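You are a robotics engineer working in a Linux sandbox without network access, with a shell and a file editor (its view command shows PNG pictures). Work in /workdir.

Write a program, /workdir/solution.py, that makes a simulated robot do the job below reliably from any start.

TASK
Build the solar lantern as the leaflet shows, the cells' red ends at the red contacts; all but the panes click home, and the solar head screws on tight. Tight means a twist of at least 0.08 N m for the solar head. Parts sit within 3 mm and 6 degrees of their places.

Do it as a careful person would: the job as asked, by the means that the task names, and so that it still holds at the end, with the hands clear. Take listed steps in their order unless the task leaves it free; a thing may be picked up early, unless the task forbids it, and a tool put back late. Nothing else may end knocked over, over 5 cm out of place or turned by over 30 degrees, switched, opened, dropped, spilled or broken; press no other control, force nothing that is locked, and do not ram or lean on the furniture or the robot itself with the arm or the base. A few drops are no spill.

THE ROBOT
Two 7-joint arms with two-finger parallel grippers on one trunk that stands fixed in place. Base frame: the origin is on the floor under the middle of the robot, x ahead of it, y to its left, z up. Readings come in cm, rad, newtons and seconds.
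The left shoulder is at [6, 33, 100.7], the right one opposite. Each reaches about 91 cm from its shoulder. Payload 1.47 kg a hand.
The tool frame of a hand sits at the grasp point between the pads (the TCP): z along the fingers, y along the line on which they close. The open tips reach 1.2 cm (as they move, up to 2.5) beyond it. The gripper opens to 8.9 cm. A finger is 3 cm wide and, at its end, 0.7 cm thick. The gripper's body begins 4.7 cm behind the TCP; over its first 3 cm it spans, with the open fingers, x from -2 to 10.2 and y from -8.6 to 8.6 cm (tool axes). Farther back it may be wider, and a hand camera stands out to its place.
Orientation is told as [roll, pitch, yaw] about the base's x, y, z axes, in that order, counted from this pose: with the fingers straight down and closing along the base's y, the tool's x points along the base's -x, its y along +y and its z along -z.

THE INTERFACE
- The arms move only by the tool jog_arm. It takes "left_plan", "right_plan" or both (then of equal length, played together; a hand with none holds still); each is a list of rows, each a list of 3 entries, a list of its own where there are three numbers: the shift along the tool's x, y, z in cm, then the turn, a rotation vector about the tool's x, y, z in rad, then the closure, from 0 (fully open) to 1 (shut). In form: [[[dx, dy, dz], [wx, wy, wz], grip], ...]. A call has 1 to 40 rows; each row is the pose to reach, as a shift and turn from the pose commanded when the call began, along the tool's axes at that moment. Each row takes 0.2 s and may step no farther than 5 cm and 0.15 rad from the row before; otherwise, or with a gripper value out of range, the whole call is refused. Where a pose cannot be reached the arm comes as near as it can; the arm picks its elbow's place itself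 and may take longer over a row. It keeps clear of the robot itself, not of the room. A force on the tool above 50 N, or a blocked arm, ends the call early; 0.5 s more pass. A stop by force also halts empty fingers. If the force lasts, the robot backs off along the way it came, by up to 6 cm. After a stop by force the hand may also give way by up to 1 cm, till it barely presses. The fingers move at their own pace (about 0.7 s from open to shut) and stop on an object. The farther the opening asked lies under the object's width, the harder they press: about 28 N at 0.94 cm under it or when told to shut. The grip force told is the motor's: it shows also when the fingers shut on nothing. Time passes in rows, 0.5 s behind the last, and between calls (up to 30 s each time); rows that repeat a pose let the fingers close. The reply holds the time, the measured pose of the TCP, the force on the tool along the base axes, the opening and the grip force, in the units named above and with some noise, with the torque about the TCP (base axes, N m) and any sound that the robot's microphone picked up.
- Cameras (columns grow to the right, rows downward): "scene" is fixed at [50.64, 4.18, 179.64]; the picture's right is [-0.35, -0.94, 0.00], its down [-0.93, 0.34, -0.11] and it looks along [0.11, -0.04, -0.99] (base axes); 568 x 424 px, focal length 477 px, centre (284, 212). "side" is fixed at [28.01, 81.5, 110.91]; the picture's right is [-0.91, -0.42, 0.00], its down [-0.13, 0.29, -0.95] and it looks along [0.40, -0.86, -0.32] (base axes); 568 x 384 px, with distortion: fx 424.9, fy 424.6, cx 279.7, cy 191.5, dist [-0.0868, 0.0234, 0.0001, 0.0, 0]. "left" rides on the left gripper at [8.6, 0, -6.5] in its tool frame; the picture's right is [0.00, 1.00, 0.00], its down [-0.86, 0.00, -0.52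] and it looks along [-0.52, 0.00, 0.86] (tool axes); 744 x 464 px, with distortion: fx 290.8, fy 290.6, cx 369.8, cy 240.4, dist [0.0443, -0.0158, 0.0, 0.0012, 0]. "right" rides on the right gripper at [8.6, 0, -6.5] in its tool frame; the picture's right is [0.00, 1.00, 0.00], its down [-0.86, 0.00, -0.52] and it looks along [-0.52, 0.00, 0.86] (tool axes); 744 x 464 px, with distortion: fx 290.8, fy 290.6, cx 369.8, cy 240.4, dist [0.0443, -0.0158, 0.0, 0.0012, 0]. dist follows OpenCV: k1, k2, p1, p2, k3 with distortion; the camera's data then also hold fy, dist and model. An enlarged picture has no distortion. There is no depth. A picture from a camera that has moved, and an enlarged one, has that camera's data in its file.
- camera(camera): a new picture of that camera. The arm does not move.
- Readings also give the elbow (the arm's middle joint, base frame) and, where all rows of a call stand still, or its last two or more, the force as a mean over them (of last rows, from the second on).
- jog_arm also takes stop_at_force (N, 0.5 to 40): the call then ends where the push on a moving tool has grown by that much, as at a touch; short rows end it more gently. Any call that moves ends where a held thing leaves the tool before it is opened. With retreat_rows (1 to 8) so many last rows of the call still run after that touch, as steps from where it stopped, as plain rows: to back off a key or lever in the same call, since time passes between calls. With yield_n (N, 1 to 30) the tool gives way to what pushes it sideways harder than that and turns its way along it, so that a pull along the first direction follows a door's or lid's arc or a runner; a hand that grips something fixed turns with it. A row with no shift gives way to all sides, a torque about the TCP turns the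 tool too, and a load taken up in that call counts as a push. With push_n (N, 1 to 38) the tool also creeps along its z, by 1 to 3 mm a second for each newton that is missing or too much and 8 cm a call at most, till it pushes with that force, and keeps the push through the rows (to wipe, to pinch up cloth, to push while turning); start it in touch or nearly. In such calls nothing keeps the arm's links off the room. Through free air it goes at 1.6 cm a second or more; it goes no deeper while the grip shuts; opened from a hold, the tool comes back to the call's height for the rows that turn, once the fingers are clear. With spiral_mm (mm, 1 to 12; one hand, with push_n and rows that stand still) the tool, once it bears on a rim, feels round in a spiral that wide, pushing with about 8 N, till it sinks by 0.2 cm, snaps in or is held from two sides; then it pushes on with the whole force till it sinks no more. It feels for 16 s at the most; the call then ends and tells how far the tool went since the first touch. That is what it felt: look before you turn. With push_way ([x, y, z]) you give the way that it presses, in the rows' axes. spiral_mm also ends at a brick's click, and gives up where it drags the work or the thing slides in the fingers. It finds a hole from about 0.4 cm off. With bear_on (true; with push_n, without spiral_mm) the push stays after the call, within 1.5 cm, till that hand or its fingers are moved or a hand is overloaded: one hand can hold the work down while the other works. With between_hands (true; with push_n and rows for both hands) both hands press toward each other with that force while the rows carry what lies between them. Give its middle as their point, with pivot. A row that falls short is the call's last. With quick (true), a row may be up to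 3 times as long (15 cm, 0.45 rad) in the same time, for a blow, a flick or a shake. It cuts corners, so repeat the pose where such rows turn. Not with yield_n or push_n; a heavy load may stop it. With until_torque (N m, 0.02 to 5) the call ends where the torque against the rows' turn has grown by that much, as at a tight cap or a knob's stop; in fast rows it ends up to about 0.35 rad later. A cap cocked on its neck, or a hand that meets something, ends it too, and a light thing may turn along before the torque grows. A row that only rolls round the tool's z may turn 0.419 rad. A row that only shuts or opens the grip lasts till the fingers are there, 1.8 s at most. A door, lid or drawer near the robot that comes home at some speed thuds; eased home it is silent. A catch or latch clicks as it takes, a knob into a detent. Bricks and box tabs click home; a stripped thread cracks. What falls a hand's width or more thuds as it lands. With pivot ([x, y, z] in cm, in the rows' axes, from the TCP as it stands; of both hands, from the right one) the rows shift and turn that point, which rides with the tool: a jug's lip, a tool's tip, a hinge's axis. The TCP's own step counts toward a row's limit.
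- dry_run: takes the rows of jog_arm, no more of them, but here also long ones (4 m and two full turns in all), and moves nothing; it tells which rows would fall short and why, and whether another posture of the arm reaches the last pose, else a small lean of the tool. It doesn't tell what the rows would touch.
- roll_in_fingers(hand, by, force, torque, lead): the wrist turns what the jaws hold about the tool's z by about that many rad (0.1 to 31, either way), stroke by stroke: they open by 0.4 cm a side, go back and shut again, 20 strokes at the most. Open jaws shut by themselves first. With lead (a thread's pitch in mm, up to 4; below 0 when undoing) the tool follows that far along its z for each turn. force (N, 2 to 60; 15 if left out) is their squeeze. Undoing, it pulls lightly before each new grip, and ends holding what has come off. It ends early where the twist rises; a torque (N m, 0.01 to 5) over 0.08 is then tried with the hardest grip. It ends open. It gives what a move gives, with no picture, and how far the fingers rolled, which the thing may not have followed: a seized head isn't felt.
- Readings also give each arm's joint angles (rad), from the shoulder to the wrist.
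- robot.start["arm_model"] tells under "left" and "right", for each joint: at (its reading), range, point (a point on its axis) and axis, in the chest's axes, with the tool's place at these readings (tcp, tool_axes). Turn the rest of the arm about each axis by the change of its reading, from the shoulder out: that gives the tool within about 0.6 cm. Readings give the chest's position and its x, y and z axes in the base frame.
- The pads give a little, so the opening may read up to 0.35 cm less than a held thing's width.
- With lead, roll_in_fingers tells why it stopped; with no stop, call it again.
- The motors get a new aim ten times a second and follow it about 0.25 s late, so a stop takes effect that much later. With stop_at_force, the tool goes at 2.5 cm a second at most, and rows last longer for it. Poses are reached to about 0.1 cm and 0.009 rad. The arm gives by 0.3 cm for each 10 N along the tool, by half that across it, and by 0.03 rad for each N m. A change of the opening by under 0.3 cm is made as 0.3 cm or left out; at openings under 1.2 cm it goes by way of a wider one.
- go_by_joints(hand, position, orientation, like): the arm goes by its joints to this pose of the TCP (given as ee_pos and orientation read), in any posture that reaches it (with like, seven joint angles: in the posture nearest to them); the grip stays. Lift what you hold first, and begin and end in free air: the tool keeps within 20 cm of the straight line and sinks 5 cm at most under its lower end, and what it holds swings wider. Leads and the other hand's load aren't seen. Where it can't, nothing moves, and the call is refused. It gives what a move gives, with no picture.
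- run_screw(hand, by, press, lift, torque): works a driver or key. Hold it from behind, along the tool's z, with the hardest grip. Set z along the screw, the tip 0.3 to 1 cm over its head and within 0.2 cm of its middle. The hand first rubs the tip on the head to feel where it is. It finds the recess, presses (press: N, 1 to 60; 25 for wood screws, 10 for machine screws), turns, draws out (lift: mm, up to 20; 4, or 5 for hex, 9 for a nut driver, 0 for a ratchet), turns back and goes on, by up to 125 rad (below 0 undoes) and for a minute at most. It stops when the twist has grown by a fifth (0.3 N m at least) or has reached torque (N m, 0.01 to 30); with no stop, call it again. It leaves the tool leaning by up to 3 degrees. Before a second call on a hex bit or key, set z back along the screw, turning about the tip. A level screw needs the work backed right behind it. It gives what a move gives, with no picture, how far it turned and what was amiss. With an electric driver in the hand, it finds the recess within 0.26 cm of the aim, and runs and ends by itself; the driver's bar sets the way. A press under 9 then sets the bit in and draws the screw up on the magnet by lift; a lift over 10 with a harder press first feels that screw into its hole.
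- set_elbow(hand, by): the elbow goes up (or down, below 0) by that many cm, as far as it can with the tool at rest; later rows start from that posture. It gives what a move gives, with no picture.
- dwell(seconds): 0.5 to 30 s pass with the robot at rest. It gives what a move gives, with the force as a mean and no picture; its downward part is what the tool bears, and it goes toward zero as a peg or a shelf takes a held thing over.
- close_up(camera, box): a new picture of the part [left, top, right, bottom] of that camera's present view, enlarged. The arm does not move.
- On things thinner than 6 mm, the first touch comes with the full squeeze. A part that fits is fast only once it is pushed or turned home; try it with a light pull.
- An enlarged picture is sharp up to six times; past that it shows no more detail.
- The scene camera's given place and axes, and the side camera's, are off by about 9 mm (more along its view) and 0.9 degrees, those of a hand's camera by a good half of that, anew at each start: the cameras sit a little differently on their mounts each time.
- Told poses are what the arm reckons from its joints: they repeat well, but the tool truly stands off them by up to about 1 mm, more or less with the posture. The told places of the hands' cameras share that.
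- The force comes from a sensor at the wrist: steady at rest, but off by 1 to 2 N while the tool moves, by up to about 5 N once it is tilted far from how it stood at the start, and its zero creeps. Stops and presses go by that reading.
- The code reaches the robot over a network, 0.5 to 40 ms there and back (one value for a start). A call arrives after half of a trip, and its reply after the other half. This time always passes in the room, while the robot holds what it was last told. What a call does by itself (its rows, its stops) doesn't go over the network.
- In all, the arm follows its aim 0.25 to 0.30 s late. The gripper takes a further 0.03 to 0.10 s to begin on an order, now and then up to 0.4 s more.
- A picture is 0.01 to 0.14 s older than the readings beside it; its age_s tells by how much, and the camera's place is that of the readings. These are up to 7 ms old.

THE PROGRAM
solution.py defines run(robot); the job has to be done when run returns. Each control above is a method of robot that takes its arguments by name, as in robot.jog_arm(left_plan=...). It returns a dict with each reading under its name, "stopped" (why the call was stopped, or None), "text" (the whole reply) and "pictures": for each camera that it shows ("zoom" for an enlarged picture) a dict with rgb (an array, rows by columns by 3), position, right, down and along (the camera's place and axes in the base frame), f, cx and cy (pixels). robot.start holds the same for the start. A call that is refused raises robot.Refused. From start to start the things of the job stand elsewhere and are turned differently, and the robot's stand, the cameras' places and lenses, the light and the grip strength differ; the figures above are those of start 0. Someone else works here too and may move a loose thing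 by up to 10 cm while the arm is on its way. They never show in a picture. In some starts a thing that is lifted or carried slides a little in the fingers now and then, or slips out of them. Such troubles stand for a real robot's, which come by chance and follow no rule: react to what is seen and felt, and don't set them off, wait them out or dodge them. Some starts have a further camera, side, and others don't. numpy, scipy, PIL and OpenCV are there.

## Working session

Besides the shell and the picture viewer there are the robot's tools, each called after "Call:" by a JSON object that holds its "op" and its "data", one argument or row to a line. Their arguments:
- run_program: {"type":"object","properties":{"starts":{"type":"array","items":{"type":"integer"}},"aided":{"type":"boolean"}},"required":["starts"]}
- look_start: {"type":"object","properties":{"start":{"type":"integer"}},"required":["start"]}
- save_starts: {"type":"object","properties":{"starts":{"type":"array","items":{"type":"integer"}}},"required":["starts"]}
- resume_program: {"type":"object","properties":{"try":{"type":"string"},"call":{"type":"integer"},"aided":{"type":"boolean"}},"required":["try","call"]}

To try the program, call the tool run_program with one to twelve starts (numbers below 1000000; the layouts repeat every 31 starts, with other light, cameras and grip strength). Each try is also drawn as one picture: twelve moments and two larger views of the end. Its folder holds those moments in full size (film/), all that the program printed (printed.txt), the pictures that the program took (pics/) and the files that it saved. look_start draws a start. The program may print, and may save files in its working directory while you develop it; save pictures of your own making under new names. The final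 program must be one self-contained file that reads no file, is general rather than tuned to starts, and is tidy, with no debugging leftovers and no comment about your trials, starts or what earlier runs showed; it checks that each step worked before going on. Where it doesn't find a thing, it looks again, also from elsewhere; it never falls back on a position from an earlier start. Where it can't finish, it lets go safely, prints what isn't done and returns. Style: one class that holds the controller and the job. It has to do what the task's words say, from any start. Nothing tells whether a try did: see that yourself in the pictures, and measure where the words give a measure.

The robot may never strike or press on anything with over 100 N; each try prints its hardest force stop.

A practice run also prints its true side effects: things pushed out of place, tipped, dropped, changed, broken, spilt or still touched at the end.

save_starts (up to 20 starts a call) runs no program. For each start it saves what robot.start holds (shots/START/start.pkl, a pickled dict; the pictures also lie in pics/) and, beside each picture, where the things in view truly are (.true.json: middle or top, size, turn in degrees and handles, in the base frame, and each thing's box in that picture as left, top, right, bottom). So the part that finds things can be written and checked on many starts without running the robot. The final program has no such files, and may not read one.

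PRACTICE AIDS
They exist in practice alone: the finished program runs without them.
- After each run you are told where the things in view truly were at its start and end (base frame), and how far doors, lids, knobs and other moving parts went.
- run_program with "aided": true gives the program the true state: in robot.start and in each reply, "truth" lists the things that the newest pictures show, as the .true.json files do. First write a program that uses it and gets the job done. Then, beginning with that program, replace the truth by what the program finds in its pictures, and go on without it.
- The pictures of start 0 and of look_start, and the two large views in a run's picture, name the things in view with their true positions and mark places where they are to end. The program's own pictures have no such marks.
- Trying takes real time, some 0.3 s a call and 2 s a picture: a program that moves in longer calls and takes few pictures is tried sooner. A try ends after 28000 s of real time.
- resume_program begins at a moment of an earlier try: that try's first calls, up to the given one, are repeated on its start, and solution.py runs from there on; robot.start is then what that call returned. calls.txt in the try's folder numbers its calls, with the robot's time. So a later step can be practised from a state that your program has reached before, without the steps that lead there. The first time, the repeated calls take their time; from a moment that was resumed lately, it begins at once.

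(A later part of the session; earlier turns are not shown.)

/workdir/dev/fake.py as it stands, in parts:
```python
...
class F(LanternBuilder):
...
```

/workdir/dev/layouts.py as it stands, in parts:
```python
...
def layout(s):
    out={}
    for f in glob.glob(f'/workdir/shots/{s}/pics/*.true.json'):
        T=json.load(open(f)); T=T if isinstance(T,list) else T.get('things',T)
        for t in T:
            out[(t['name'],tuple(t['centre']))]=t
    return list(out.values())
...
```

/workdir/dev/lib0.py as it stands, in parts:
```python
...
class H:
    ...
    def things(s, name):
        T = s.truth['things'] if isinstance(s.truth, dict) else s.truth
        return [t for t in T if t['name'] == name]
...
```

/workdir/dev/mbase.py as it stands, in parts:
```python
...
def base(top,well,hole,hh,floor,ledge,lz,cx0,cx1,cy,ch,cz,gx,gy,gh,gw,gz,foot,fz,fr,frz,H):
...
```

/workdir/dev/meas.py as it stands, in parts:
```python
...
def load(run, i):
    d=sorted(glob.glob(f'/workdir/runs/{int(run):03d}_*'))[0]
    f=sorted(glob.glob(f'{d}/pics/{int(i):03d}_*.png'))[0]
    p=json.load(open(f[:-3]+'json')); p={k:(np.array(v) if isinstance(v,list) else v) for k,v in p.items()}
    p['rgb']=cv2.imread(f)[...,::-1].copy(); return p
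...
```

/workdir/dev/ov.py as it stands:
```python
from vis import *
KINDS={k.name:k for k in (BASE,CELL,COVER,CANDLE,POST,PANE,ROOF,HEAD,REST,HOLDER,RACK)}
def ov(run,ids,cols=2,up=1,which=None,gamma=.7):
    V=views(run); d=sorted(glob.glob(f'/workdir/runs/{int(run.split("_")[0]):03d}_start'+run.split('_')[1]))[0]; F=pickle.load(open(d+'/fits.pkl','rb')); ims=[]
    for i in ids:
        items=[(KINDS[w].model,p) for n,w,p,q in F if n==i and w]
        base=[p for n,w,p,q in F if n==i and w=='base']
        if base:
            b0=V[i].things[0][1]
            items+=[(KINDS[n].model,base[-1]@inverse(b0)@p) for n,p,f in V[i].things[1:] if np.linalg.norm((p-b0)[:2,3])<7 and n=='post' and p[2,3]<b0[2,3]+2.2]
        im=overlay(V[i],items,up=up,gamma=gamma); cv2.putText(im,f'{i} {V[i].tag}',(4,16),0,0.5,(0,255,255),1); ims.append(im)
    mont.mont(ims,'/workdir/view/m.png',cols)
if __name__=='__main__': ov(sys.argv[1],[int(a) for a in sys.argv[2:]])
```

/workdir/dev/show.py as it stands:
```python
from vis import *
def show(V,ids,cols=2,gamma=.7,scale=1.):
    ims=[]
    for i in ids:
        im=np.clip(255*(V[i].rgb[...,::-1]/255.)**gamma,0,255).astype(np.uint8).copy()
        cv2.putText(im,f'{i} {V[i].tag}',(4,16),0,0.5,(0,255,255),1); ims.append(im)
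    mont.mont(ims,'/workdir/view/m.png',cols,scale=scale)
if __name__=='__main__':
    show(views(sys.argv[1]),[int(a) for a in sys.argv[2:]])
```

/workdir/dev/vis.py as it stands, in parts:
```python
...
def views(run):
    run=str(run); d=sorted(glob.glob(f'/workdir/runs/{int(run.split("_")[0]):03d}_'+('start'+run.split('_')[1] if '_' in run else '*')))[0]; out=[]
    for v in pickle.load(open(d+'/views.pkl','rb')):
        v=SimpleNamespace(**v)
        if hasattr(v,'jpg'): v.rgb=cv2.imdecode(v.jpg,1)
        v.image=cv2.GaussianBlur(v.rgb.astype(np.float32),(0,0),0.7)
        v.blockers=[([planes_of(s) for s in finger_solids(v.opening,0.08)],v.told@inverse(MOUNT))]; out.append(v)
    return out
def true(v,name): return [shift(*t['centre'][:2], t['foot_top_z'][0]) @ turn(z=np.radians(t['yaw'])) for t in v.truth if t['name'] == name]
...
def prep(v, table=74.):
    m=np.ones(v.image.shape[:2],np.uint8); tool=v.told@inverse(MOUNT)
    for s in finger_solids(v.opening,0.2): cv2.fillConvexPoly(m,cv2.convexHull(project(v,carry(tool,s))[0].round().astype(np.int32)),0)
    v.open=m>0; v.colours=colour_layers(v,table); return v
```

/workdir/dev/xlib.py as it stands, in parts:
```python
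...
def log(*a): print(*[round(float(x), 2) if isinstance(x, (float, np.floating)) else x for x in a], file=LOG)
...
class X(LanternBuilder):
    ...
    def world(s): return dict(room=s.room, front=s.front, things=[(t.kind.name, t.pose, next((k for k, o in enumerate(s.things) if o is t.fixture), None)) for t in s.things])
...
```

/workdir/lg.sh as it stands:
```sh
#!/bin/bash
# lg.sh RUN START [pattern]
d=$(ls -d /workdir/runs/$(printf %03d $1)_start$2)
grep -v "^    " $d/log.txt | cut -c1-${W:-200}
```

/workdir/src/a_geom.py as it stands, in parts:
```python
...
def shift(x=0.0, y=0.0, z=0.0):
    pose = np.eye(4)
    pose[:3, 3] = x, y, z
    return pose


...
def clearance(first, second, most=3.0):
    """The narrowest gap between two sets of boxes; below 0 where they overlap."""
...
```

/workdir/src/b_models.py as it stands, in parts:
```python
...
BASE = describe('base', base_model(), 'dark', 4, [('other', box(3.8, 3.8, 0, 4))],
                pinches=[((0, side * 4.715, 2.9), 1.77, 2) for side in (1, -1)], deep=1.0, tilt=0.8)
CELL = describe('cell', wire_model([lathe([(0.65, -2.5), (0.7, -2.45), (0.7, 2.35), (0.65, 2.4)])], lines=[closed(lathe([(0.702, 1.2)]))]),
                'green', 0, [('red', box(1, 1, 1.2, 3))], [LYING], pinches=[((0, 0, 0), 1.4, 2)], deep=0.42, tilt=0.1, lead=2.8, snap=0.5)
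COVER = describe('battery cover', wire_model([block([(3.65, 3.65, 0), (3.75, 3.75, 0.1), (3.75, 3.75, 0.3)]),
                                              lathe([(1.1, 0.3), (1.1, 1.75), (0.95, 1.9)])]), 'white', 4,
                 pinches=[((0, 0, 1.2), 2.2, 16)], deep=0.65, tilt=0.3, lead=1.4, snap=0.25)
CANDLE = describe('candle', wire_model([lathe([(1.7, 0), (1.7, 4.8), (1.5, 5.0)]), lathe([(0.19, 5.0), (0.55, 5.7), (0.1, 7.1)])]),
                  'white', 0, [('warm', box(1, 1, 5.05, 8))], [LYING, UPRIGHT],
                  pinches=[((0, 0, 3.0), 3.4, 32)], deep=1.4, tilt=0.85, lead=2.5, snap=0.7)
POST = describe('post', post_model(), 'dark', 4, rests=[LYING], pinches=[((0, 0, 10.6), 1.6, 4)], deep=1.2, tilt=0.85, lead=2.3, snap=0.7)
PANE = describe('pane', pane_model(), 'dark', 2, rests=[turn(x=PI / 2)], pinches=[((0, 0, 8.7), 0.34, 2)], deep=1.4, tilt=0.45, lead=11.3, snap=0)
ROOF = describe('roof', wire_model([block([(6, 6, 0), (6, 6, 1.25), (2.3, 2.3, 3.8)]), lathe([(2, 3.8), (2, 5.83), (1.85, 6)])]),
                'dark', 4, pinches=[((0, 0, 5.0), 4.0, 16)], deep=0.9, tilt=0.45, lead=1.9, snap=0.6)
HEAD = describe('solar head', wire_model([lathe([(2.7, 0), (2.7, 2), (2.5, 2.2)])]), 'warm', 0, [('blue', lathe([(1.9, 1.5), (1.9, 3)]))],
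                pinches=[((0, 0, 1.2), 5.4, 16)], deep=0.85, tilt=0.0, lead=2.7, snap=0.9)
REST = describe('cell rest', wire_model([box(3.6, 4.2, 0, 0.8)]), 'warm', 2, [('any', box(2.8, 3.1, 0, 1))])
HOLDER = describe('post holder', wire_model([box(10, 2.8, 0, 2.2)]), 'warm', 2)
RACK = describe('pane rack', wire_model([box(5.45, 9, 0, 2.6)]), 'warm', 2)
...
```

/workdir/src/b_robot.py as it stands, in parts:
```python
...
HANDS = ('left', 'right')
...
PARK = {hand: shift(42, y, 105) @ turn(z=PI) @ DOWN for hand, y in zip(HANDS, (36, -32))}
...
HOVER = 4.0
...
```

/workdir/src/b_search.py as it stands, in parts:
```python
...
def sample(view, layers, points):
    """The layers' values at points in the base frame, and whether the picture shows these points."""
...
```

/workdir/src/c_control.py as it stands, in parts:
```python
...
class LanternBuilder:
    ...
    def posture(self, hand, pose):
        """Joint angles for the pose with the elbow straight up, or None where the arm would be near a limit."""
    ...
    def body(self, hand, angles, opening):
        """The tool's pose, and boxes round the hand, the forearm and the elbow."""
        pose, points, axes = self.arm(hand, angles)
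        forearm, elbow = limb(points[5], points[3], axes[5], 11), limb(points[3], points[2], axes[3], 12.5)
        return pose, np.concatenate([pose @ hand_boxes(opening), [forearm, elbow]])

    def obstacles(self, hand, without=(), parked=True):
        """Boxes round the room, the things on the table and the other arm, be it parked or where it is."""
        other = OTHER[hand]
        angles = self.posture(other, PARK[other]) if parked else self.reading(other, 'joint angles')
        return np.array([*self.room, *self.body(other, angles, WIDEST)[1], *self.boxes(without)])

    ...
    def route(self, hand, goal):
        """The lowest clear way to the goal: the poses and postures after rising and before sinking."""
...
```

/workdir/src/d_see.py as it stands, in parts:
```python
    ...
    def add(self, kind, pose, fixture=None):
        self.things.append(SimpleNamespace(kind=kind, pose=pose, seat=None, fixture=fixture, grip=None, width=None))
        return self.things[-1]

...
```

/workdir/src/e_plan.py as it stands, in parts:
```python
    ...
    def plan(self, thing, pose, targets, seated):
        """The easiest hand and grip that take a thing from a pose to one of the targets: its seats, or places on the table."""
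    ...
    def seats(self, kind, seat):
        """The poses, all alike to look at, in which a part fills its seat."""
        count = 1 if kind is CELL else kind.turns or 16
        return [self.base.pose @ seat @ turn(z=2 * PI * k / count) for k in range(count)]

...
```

```bash
cd /workdir && W=160 ./lg.sh 21 43 | head -40; grep -n "MISHAP" -B6 runs/021_start43/log.txt | cut -c1-220 | head -50
```

```text
SURVEY 74.03 [-0.14 -0.04  0.17 -0.74  0.07  0.75] [-0.22 -0.12  0.11 -0.4   0.09 -0.23] [('base', array([52.16, -9.35])), ('roof', array([61.15, 20.13])), ('pa
PICK cell left call 31 [35.32 15.14 75.22] -> [52.48 -7.78 76.33] cost 1.53
  align cell [ 0.06  0.02 -0.29  0.    0.   -0.  ]
  align cell [-0.01 -0.01 -0.01 -0.01  0.01  0.  ]
  touch cell [ 0.04 -0.04  0.46]
  press 12 [52.8  -7.89 78.34] heard: snap
  placed cell [-0.06 -0.03  0.03 -0.01  0.01  0.  ]
PICK cell left call 51 [39.31 14.36 75.22] -> [ 52.15 -10.78  76.36] cost 1.18
  align cell [-0.08 -0.07  0.02 -0.    0.    0.  ]
  touch cell [-0.   -0.03  0.47]
  press 12 [ 52.14 -10.83  78.39] heard: snap
  placed cell [-0.07 -0.03  0.04 -0.    0.   -0.  ]
PICK battery cover right call 70 [36.12 -0.17 74.04] -> [52.42 -9.44 77.33] cost 1.66
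  MISHAP 142.1 there is no clear way for the arm
PICK battery cover right call 74 [36.12 -0.17 74.04] -> [52.42 -9.44 77.33] cost 1.56
  MISHAP 147.2 there is no clear way for the arm
PICK battery cover right call 76 [36.12 -0.17 74.04] -> [52.42 -9.44 77.33] cost 1.56
  MISHAP 152.5 there is no clear way for the arm
PICK battery cover right call 78 [36.12 -0.17 74.04] -> [52.42 -9.44 77.33] cost 1.56
  MISHAP 158.6 there is no clear way for the arm
PICK battery cover right call 80 [36.12 -0.17 74.04] -> [52.42 -9.44 77.33] cost 1.56
  align battery cover [-0.17 -0.44  0.04 -0.01 -0.   -0.01]
  align battery cover [-0.02  0.06  0.01  0.    0.01  0.01]
  touch battery cover [0.05 0.03 0.19]
  press 12 [52.24 -9.17 80.53] 
  press 20 [52.23 -9.19 80.41] heard: snap
  placed battery cover [0.01 0.02 0.03 0.   0.01 0.  ]
PICK candle right call 100 [53.24  8.28 75.72] -> [52.16 -9.23 77.62] cost 8.96
  align candle [ 0.03  0.05 -0.06 -0.01 -0.03 -0.  ]
  align candle [ 0.04 -0.02  0.03 -0.01 -0.   -0.  ]
  touch candle [0.03 0.06 0.9 ]
  press 12 [52.4  -7.84 81.87] 
  press 20 [52.41 -7.85 81.48] heard: snap
  placed candle [-0.05 -0.01  0.06 -0.   -0.01  0.  ]
PICK post right call 121 [ 36.12 -22.21  74.64] -> [57.47 -5.74 75.9 ] cost 2.33
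  align post [-0.1  -0.02 -0.06 -0.    0.01  0.  ]
  align post [-0.02  0.04  0.02  0.    0.    0.01]
  touch post [ 0.05 -0.    0.13]
  press 12 [58.05 -5.77 88.  ] 
  press 20 [58.05 -5.76 87.88] heard: snap
113-      fit cell [18] [ 0.04 -0.03  0.07 -0.    0.    0.  ] 0.77
114-  placed cell [-0.07 -0.03  0.04 -0.    0.   -0.  ]
115-PICK battery cover right call 70 [36.12 -0.17 74.04] -> [52.42 -9.44 77.33] cost 1.66
116-    71 139s jog_ r [ 41.97 -32.04 104.98] F [ 0.1  0.2 -0.1] w 3.56 j3 -0.01  
117-    72 140s jog_ l [ 52.18 -10.76  84.13] F [-0.2  0.4  0.1] w 2.0 j3 0.0  
118-    73 142s go_b l [ 41.95  36.04 105.02] F [-0.2 -0.2  0.3] w 2.0 j3 -0.01  
119:  MISHAP 142.1 there is no clear way for the arm
120-    74 144s jog_ r [ 41.94 -32.06 108.01] F [ 0.1 -0.1 -0.2] w 3.56 j3 -0.01  
121-PICK battery cover right call 74 [36.12 -0.17 74.04] -> [52.42 -9.44 77.33] cost 1.56
122-    75 147s jog_ r [ 41.94 -32.07 107.98] F [ 0.   0.1 -0.3] w 3.56 j3 -0.01  
123:  MISHAP 147.2 there is no clear way for the arm
124-    76 149s jog_ r [ 41.98 -32.01 111.05] F [ 0.1  0.2 -0.1] w 3.56 j3 -0.01  
125-PICK battery cover right call 76 [36.12 -0.17 74.04] -> [52.42 -9.44 77.33] cost 1.56
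126-    77 152s jog_ r [ 41.97 -32.01 111.02] F [0.  0.1 0. ] w 3.56 j3 -0.01  
127:  MISHAP 152.5 there is no clear way for the arm
128-    78 154s jog_ r [ 41.95 -32.02 113.97] F [ 0.   0.2 -0.3] w 3.56 j3 -0.01  
129-PICK battery cover right call 78 [36.12 -0.17 74.04] -> [52.42 -9.44 77.33] cost 1.56
130-    79 159s jog_ r [ 41.96 -32.02 114.  ] F [ 0.1  0.1 -0.3] w 3.56 j3 -0.01  
131:  MISHAP 158.6 there is no clear way for the arm
```

```bash
cd /workdir/dev && cat > h1.py <<'EOF'
from fake import *
st=pickle.load(open('/workdir/shots/0/start.pkl','rb'))
D=pickle.load(open('/workdir/runs/021_start43/world.pkl','rb'))
f=F(st); f.room=D['room']; f.front=D['front']; K={k.name:k for k in (BASE,CELL,COVER,CANDLE,POST,PANE,ROOF,HEAD,REST,HOLDER,RACK)}
for n,p,x in D['things']: f.add(K[n],p); print(n,p[:3,3])
f.base=f.things[0]; f.base.seat=np.eye(4)
for h in HANDS: f.q[h]=f.posture(h,PARK[h]); print(f.q[h])
f.active='right'; f.w['right']=3.56; f.w['left']=2
cover=[t for t in f.things if t.kind is COVER][0]
p=f.plan(cover,cover.pose,f.seats(COVER,shift(z=3.28)),True); print(p.hand,p.cost); g=shift(z=HOVER)@cover.pose@p.grip; print(g, f.posture('right',g))
ob=f.obstacles('right',[None],parked=False)
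a,b=f.q['right'],f.posture('right',shift(z=15)@g)
for k in range(11):
    pose,boxes=f.body('right',a+(b-a)*k/10,3.56); print(k,pose[:3,3],clearance(boxes,ob),[round(clearance(boxes,o[None]),1) for o in ob[:2]])
print(f.route('right',g))
EOF
python3 h1.py
```

```text
base [52.16 -9.35 74.03]
roof [61.15 20.13 74.05]
pane rack [ 50.9  -30.3   74.03]
post holder [ 36.12 -29.41  74.03]
post [ 36.13 -36.61  74.62]
post [ 36.12 -31.81  74.63]
post [ 36.12 -27.01  74.63]
post [ 36.12 -22.21  74.64]
pane [ 52.11 -36.79  74.52]
pane [ 51.31 -32.47  74.53]
pane [ 50.5  -28.14  74.53]
pane [ 49.69 -23.82  74.53]
cell [39.31 14.36 75.22]
cell [35.32 15.14 75.22]
cell rest [37.31 14.75 74.03]
battery cover [36.12 -0.17 74.04]
solar head [38.08 27.11 74.03]
candle [53.24  8.28 75.72]
[-0.08 -0.4   0.    2.2  -0.    1.35 -0.08]
[ 0.03 -0.4   0.    2.2   0.    1.35  0.03]
right 1.5646392895862533
[[ 0.74  0.67  0.   36.12]
 [ 0.67 -0.74 -0.   -0.17]
 [ 0.    0.   -1.   81.13]
 [ 0.    0.    0.    1.  ]] [ 0.83  0.17  0.    2.33 -0.    0.64  0.09]
0 [ 42.   -32.   104.99] 2.852009226838611 [2.9, 3.0]
1 [ 42.75 -29.02 104.24] 1.6306967200789018 [1.6, 3.0]
2 [ 43.24 -25.92 103.46] 0.6603382567713787 [0.7, 3.0]
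3 [ 43.43 -22.72 102.65] -0.05070108393960382 [-0.1, 3.0]
4 [ 43.33 -19.46 101.8 ] -0.4971944034980531 [-0.5, 3.0]
5 [ 42.92 -16.16 100.93] -0.6771176569752377 [-0.7, 3.0]
6 [ 42.19 -12.85 100.02] -0.5916757253167724 [-0.6, 3.0]
7 [41.15 -9.56 99.09] -0.2452894991813075 [-0.2, 3.0]
8 [39.79 -6.33 98.13] 0.35445593118282304 [0.4, 3.0]
9 [38.11 -3.19 97.14] 1.19690140415101 [1.2, 3.0]
10 [36.12 -0.17 96.13] 2.2684410824203134 [2.3, 3.0]Traceback (most recent call last):
  File "/workdir/dev/h1.py", line 15, in <module>
    print(f.route('right',g))
          ~~~~~~~^^^^^^^^^^^
  File "all", line 765, in route
fake.Mishap: there is no clear way for the arm
```

```bash
cd /workdir/dev && python3 show.py 21_50 0 1 2 3; python3 - <<'EOF'
import pickle,glob,collections
c=collections.Counter()
for d in sorted(glob.glob('/workdir/shots/*/pics/*scene.true.json')):
    import json
    t=json.load(open(d)); t=t if isinstance(t,list) else t.get('things',t)
    for x in t: c[x['name']]+=1
print(c)
EOF
```

```text
Counter({'lantern pane': 124, 'corner post': 124, 'rechargeable cell': 62, 'lantern base': 31, 'battery cover': 31, 'electric candle': 31, 'lantern roof': 31, 'solar head': 31, 'post holder': 18, 'cell rest': 13})
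```

View /workdir/view/m.png

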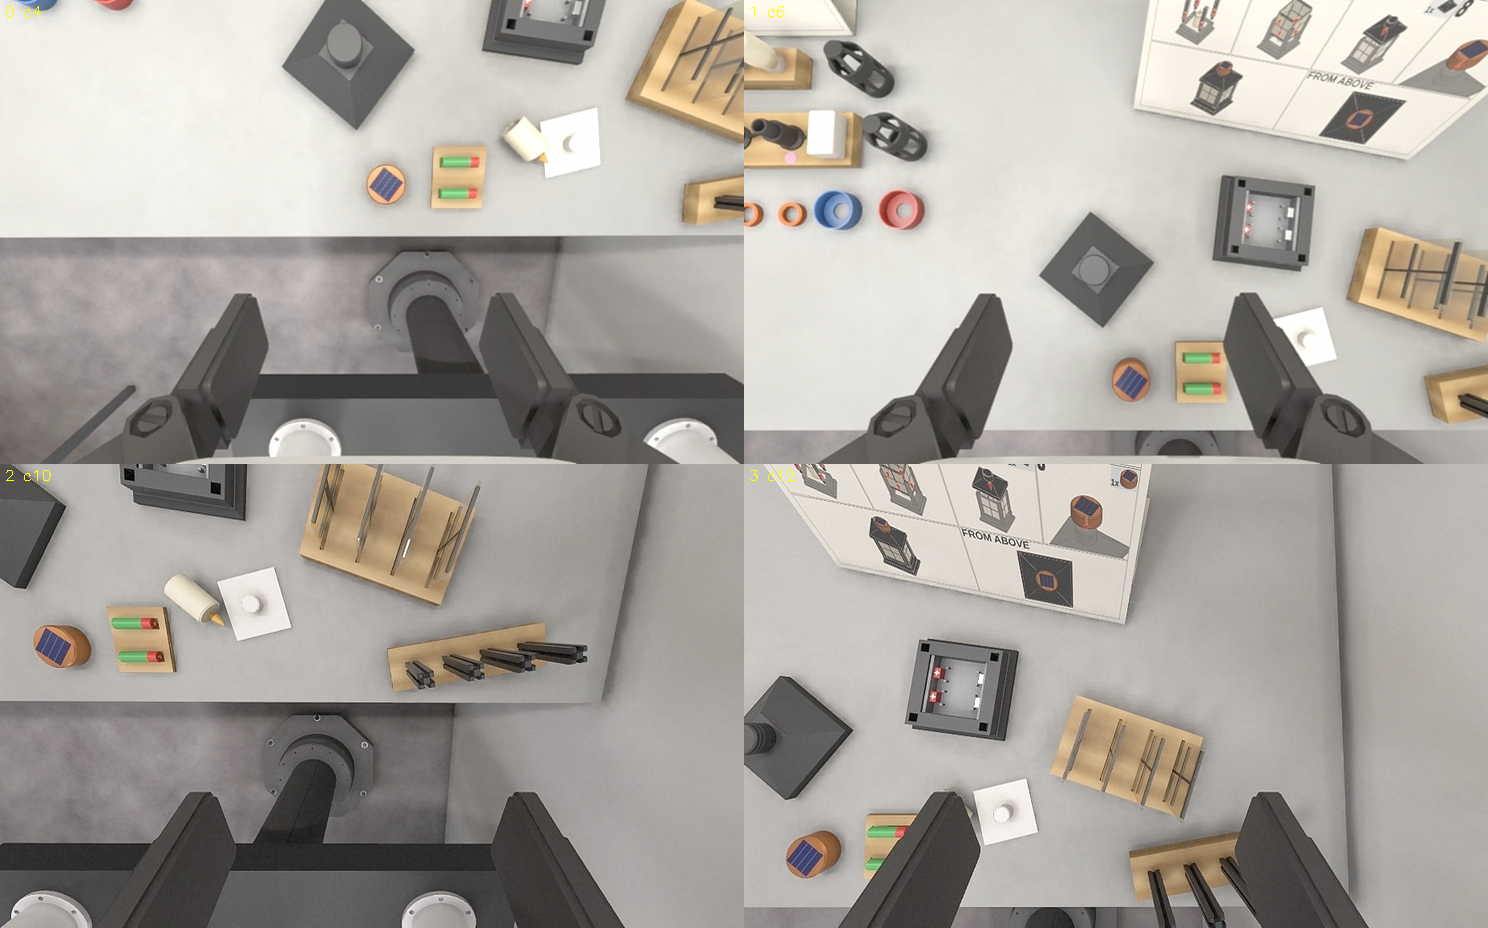

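```bash
cd /workdir/dev && python3 - <<'EOF'
import pickle,glob,collections,json,numpy as np
c=collections.defaultdict(list)
for d in sorted(glob.glob('/workdir/shots/*/pics/*scene.true.json')):
    t=json.load(open(d)); t=t if isinstance(t,list) else t.get('things',t)
    for x in t: c[x['name']].append(x['centre'])
for k,v in c.items(): print(k,np.min(v,0),np.max(v,0))
print(t[0])
EOF
grep "cand " ../runs/021_start50/log.txt | cut -c1-100; cat ../dev/layouts.py | head -30
```

```text
lantern base [ 52.2 -10.1  75.8] [79.4  7.9 75.8]
lantern pane [ 49.8 -42.5  79.6] [ 76.2 -11.3  79.6]
rechargeable cell [35.2  5.4 75.2] [72.9 21.7 75.2]
battery cover [ 36.3 -10.8  74.9] [67.8 36.8 74.9]
electric candle [ 38.7 -42.   75.7] [83.1 24.1 75.7]
corner post [ 35.9 -43.4  80.6] [ 62.5 -11.8  80.6]
lantern roof [56.2  7.6 77. ] [84.4 35.3 77. ]
solar head [38.2  8.5 75.1] [74.8 39.4 75.1]
post holder [ 36.2 -36.   75.1] [ 60.7 -19.   75.1]
cell rest [38.   9.  74.4] [62.4 20.7 74.4]
{'name': 'lantern base', 'centre': [67.9, 7.9, 75.8], 'size': [12.8, 12.8, 3.6], 'yaw': -25.0, 'tilt': 0, 'foot_top_z': [74.0, 77.6], 'box': [212, 130, 282, 198]}
      cand base [74.02  1.   74.02] 0.48 0.64
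      cand base [25.89  0.45 74.  ] 0.16 0.45
      cand base [48.71 -6.89 74.  ] 0.11 0.33
      cand roof [67.57 24.14 74.11] 0.64 0.9
      cand roof [38.45 -4.9  74.09] 0.18 0.51
      cand roof [63.12 18.62 74.09] 0.14 0.24
      cand pane rack [ 65.07 -22.69  74.08] 0.73 0.79
      cand pane rack [ 62.75 -16.85  74.08] 0.17 0.32
      cand pane rack [50.55 15.22 74.08] 0.24 0.08
      cand post holder [ 50.74 -33.5   74.09] 0.91 0.64
      cand post holder [ 49.25 -25.28  74.08] 0.49 0.54
      cand post holder [ 50.74 -33.5   74.09] 0.91 0.64
      cand cell [50.58  9.03 74.78] 0.64 0.73
      cand cell [54.75  9.06 74.79] 0.74 0.7
      cand cell [78.01 52.31 74.78] 0.46 0.5
      cand cell [54.99  9.17 75.28] 0.84 0.78
      cand cell [50.78  9.18 75.28] 0.81 0.76
      cand cell [77.8  52.07 75.28] 0.45 0.42
      cand cell [50.58  9.03 74.78] 0.64 0.73
      cand cell [78.01 52.31 74.78] 0.46 0.5
      cand cell [77.29 51.4  74.78] 0.49 0.49
      cand cell [50.78  9.18 75.28] 0.81 0.76
      cand cell [77.8  52.07 75.28] 0.45 0.42
      cand cell [81.1  50.79 75.28] 0.51 0.0
      cand battery cover [57.28 -6.08 74.1 ] 0.67 0.57
      cand battery cover [61.69 -3.8  74.08] 0.14 0.22
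      cand battery cover [93.01 52.48 74.08] 0.2 0.23
      cand solar head [51.87 19.33 74.08] 0.67 0.59
      cand solar head [ 75.03 -16.54  74.08] 0.04 0.05
      cand solar head [ 95.79 -31.87  74.08] 0.16 -0.12
      cand candle [ 76.14 -22.42  75.78] 0.24 0.47
      cand candle [ 46.47 -18.93  75.78] 0.22 0.45
      cand candle [82.58 53.62 75.78] 0.25 0.44
      cand candle [75.49 50.72 74.08] 0.37 0.52
      cand candle [ 53.41 -33.28  74.08] 0.21 0.5
      cand candle [ 51.48 -26.23  74.08] 0.29 0.36
      cand base [57.33 -1.21 74.08] 0.41 0.45
      cand base [38.66 -7.35 74.08] 0.28 0.05
      cand base [49.61  8.47 74.08] 0.22 0.34
import json, glob, pickle
import numpy as np
def layout(s):
    out={}
    for f in glob.glob(f'/workdir/shots/{s}/pics/*.true.json'):
        T=json.load(open(f)); T=T if isinstance(T,list) else T.get('things',T)
        for t in T:
            out[(t['name'],tuple(t['centre']))]=t
    return list(out.values())
if __name__=='__main__':
  for s in range(31):
    T=layout(s); o=[]
    for n,a in (('lantern base','B'),('battery cover','cv'),('electric candle','cd'),('post holder','H'),('pane holder','R'),('leaflet','L')):
        for t in T:
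            if t['name']==n: o.append(f"{a}({t['centre'][0]:.0f},{t['centre'][1]:.0f},{t['yaw']:.0f})"+(str(t['size']) if a=='L' and s<10 else ''))
    print(s,*o)
```

```bash
cd /workdir/dev && cat > h2.py <<'EOF'
from ov import *
from layouts import layout
runs=[f'11_{n}' for n in range(31,43)]+[f'21_{n}' for n in (43,44,46,48,49,50,51,52)]
for r in runs:
    V=views(r)[:4]; L=layout(int(r[3:])%31); out=[]
    for name,dz in (('electric candle',1.5),('battery cover',-0.6),('solar head',0)):
        t=[t for t in L if t['name']==name][0]; vals=[]
        for v in V:
            prep(v)
            red,green,blue=np.moveaxis(np.log(v.image+4),2,0); tints=np.dstack([(red+green+blue)/3,red-blue,green-(red+blue)/2])
            values,shown=sample(v,tints,np.mgrid[45:75,-45:50,0:1].reshape(3,-1).T+(0,0,74.)); m=np.median(values[shown],axis=0)
            p=np.array([t['centre']])+(0,0,dz)+((2.2,0,0) if name!='electric candle' else 0)
            a,s=sample(v,tints,p)
            if s[0]: vals.append(a[0]-m)
        out.append(np.round(np.median(vals,0),2) if vals else None)
    print(r,*out,[round(float(v.rgb.mean())) for v in V])
EOF
python3 h2.py
```

```text
11_31 [0.24 0.07 0.02] [ 0.4   0.02 -0.  ] [0.18 0.66 0.04] [113, 110, 154, 119]
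11_32 [0.34 0.13 0.03] [ 0.37  0.03 -0.  ] [0.11 0.67 0.03] [118, 111, 142, 142]
11_33 [0.28 0.07 0.02] [ 0.43  0.02 -0.  ] [-0.22  0.42 -0.04] [121, 117, 152, 131]
11_34 [0.4  0.15 0.04] [0.28 0.03 0.  ] [ 0.14  0.38 -0.03] [92, 102, 123, 137]
11_35 [0.4  0.13 0.03] [ 0.42  0.02 -0.  ] [-0.16  0.83  0.01] [134, 108, 163, 143]
11_36 [0.5  0.12 0.03] [0.38 0.03 0.  ] [-0.18 -0.   -0.04] [105, 111, 141, 135]
11_37 [0.4  0.16 0.04] [ 0.41  0.03 -0.  ] [-0.68  0.88 -0.01] [122, 116, 142, 133]
11_38 [0.37 0.13 0.03] [0.42 0.02 0.  ] [-0.14  0.33 -0.01] [125, 122, 150, 137]
11_39 [0.3  0.15 0.03] [ 0.41  0.03 -0.  ] [0.09 0.74 0.03] [120, 108, 147, 140]
11_40 [0.49 0.15 0.03] [ 0.38  0.02 -0.  ] [-0.53  0.44 -0.18] [100, 110, 134, 114]
11_41 [0.44 0.14 0.03] [ 0.38  0.03 -0.  ] [-0.24  0.37 -0.02] [118, 125, 147, 139]
11_42 [0.33 0.13 0.03] [ 0.34  0.03 -0.  ] [-0.49  0.8   0.01] [132, 119, 140, 133]
21_43 [0.4  0.12 0.03] [0.34 0.02 0.01] [-0.39  0.92  0.04] [128, 151, 118, 126]
21_44 [0.39 0.13 0.03] [ 0.48  0.   -0.  ] [-0.25  0.87  0.03] [109, 124, 109, 128]
21_46 [0.4  0.13 0.03] [0.39 0.02 0.  ] [-0.27  0.61  0.08] [133, 163, 74, 96]
21_48 [0.42 0.14 0.03] [ 0.35  0.02 -0.02] [-0.87  0.72 -0.02] [120, 148, 138, 147]
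21_49 [0.39 0.16 0.04] [0.43 0.02 0.  ] [-0.22  0.68  0.02] [114, 139, 100, 120]
21_50 [0.3  0.07 0.02] [ 0.41 -0.01 -0.  ] [-0.36  0.56 -0.01] [147, 169, 108, 137]
21_51 [0.46 0.16 0.03] [ 0.38  0.03 -0.  ] [ 0.02  0.5  -0.03] [111, 142, 102, 114]
21_52 [0.36 0.11 0.02] [ 0.49  0.02 -0.  ] [-0.14  0.71  0.02] [106, 139, 99, 133]
```

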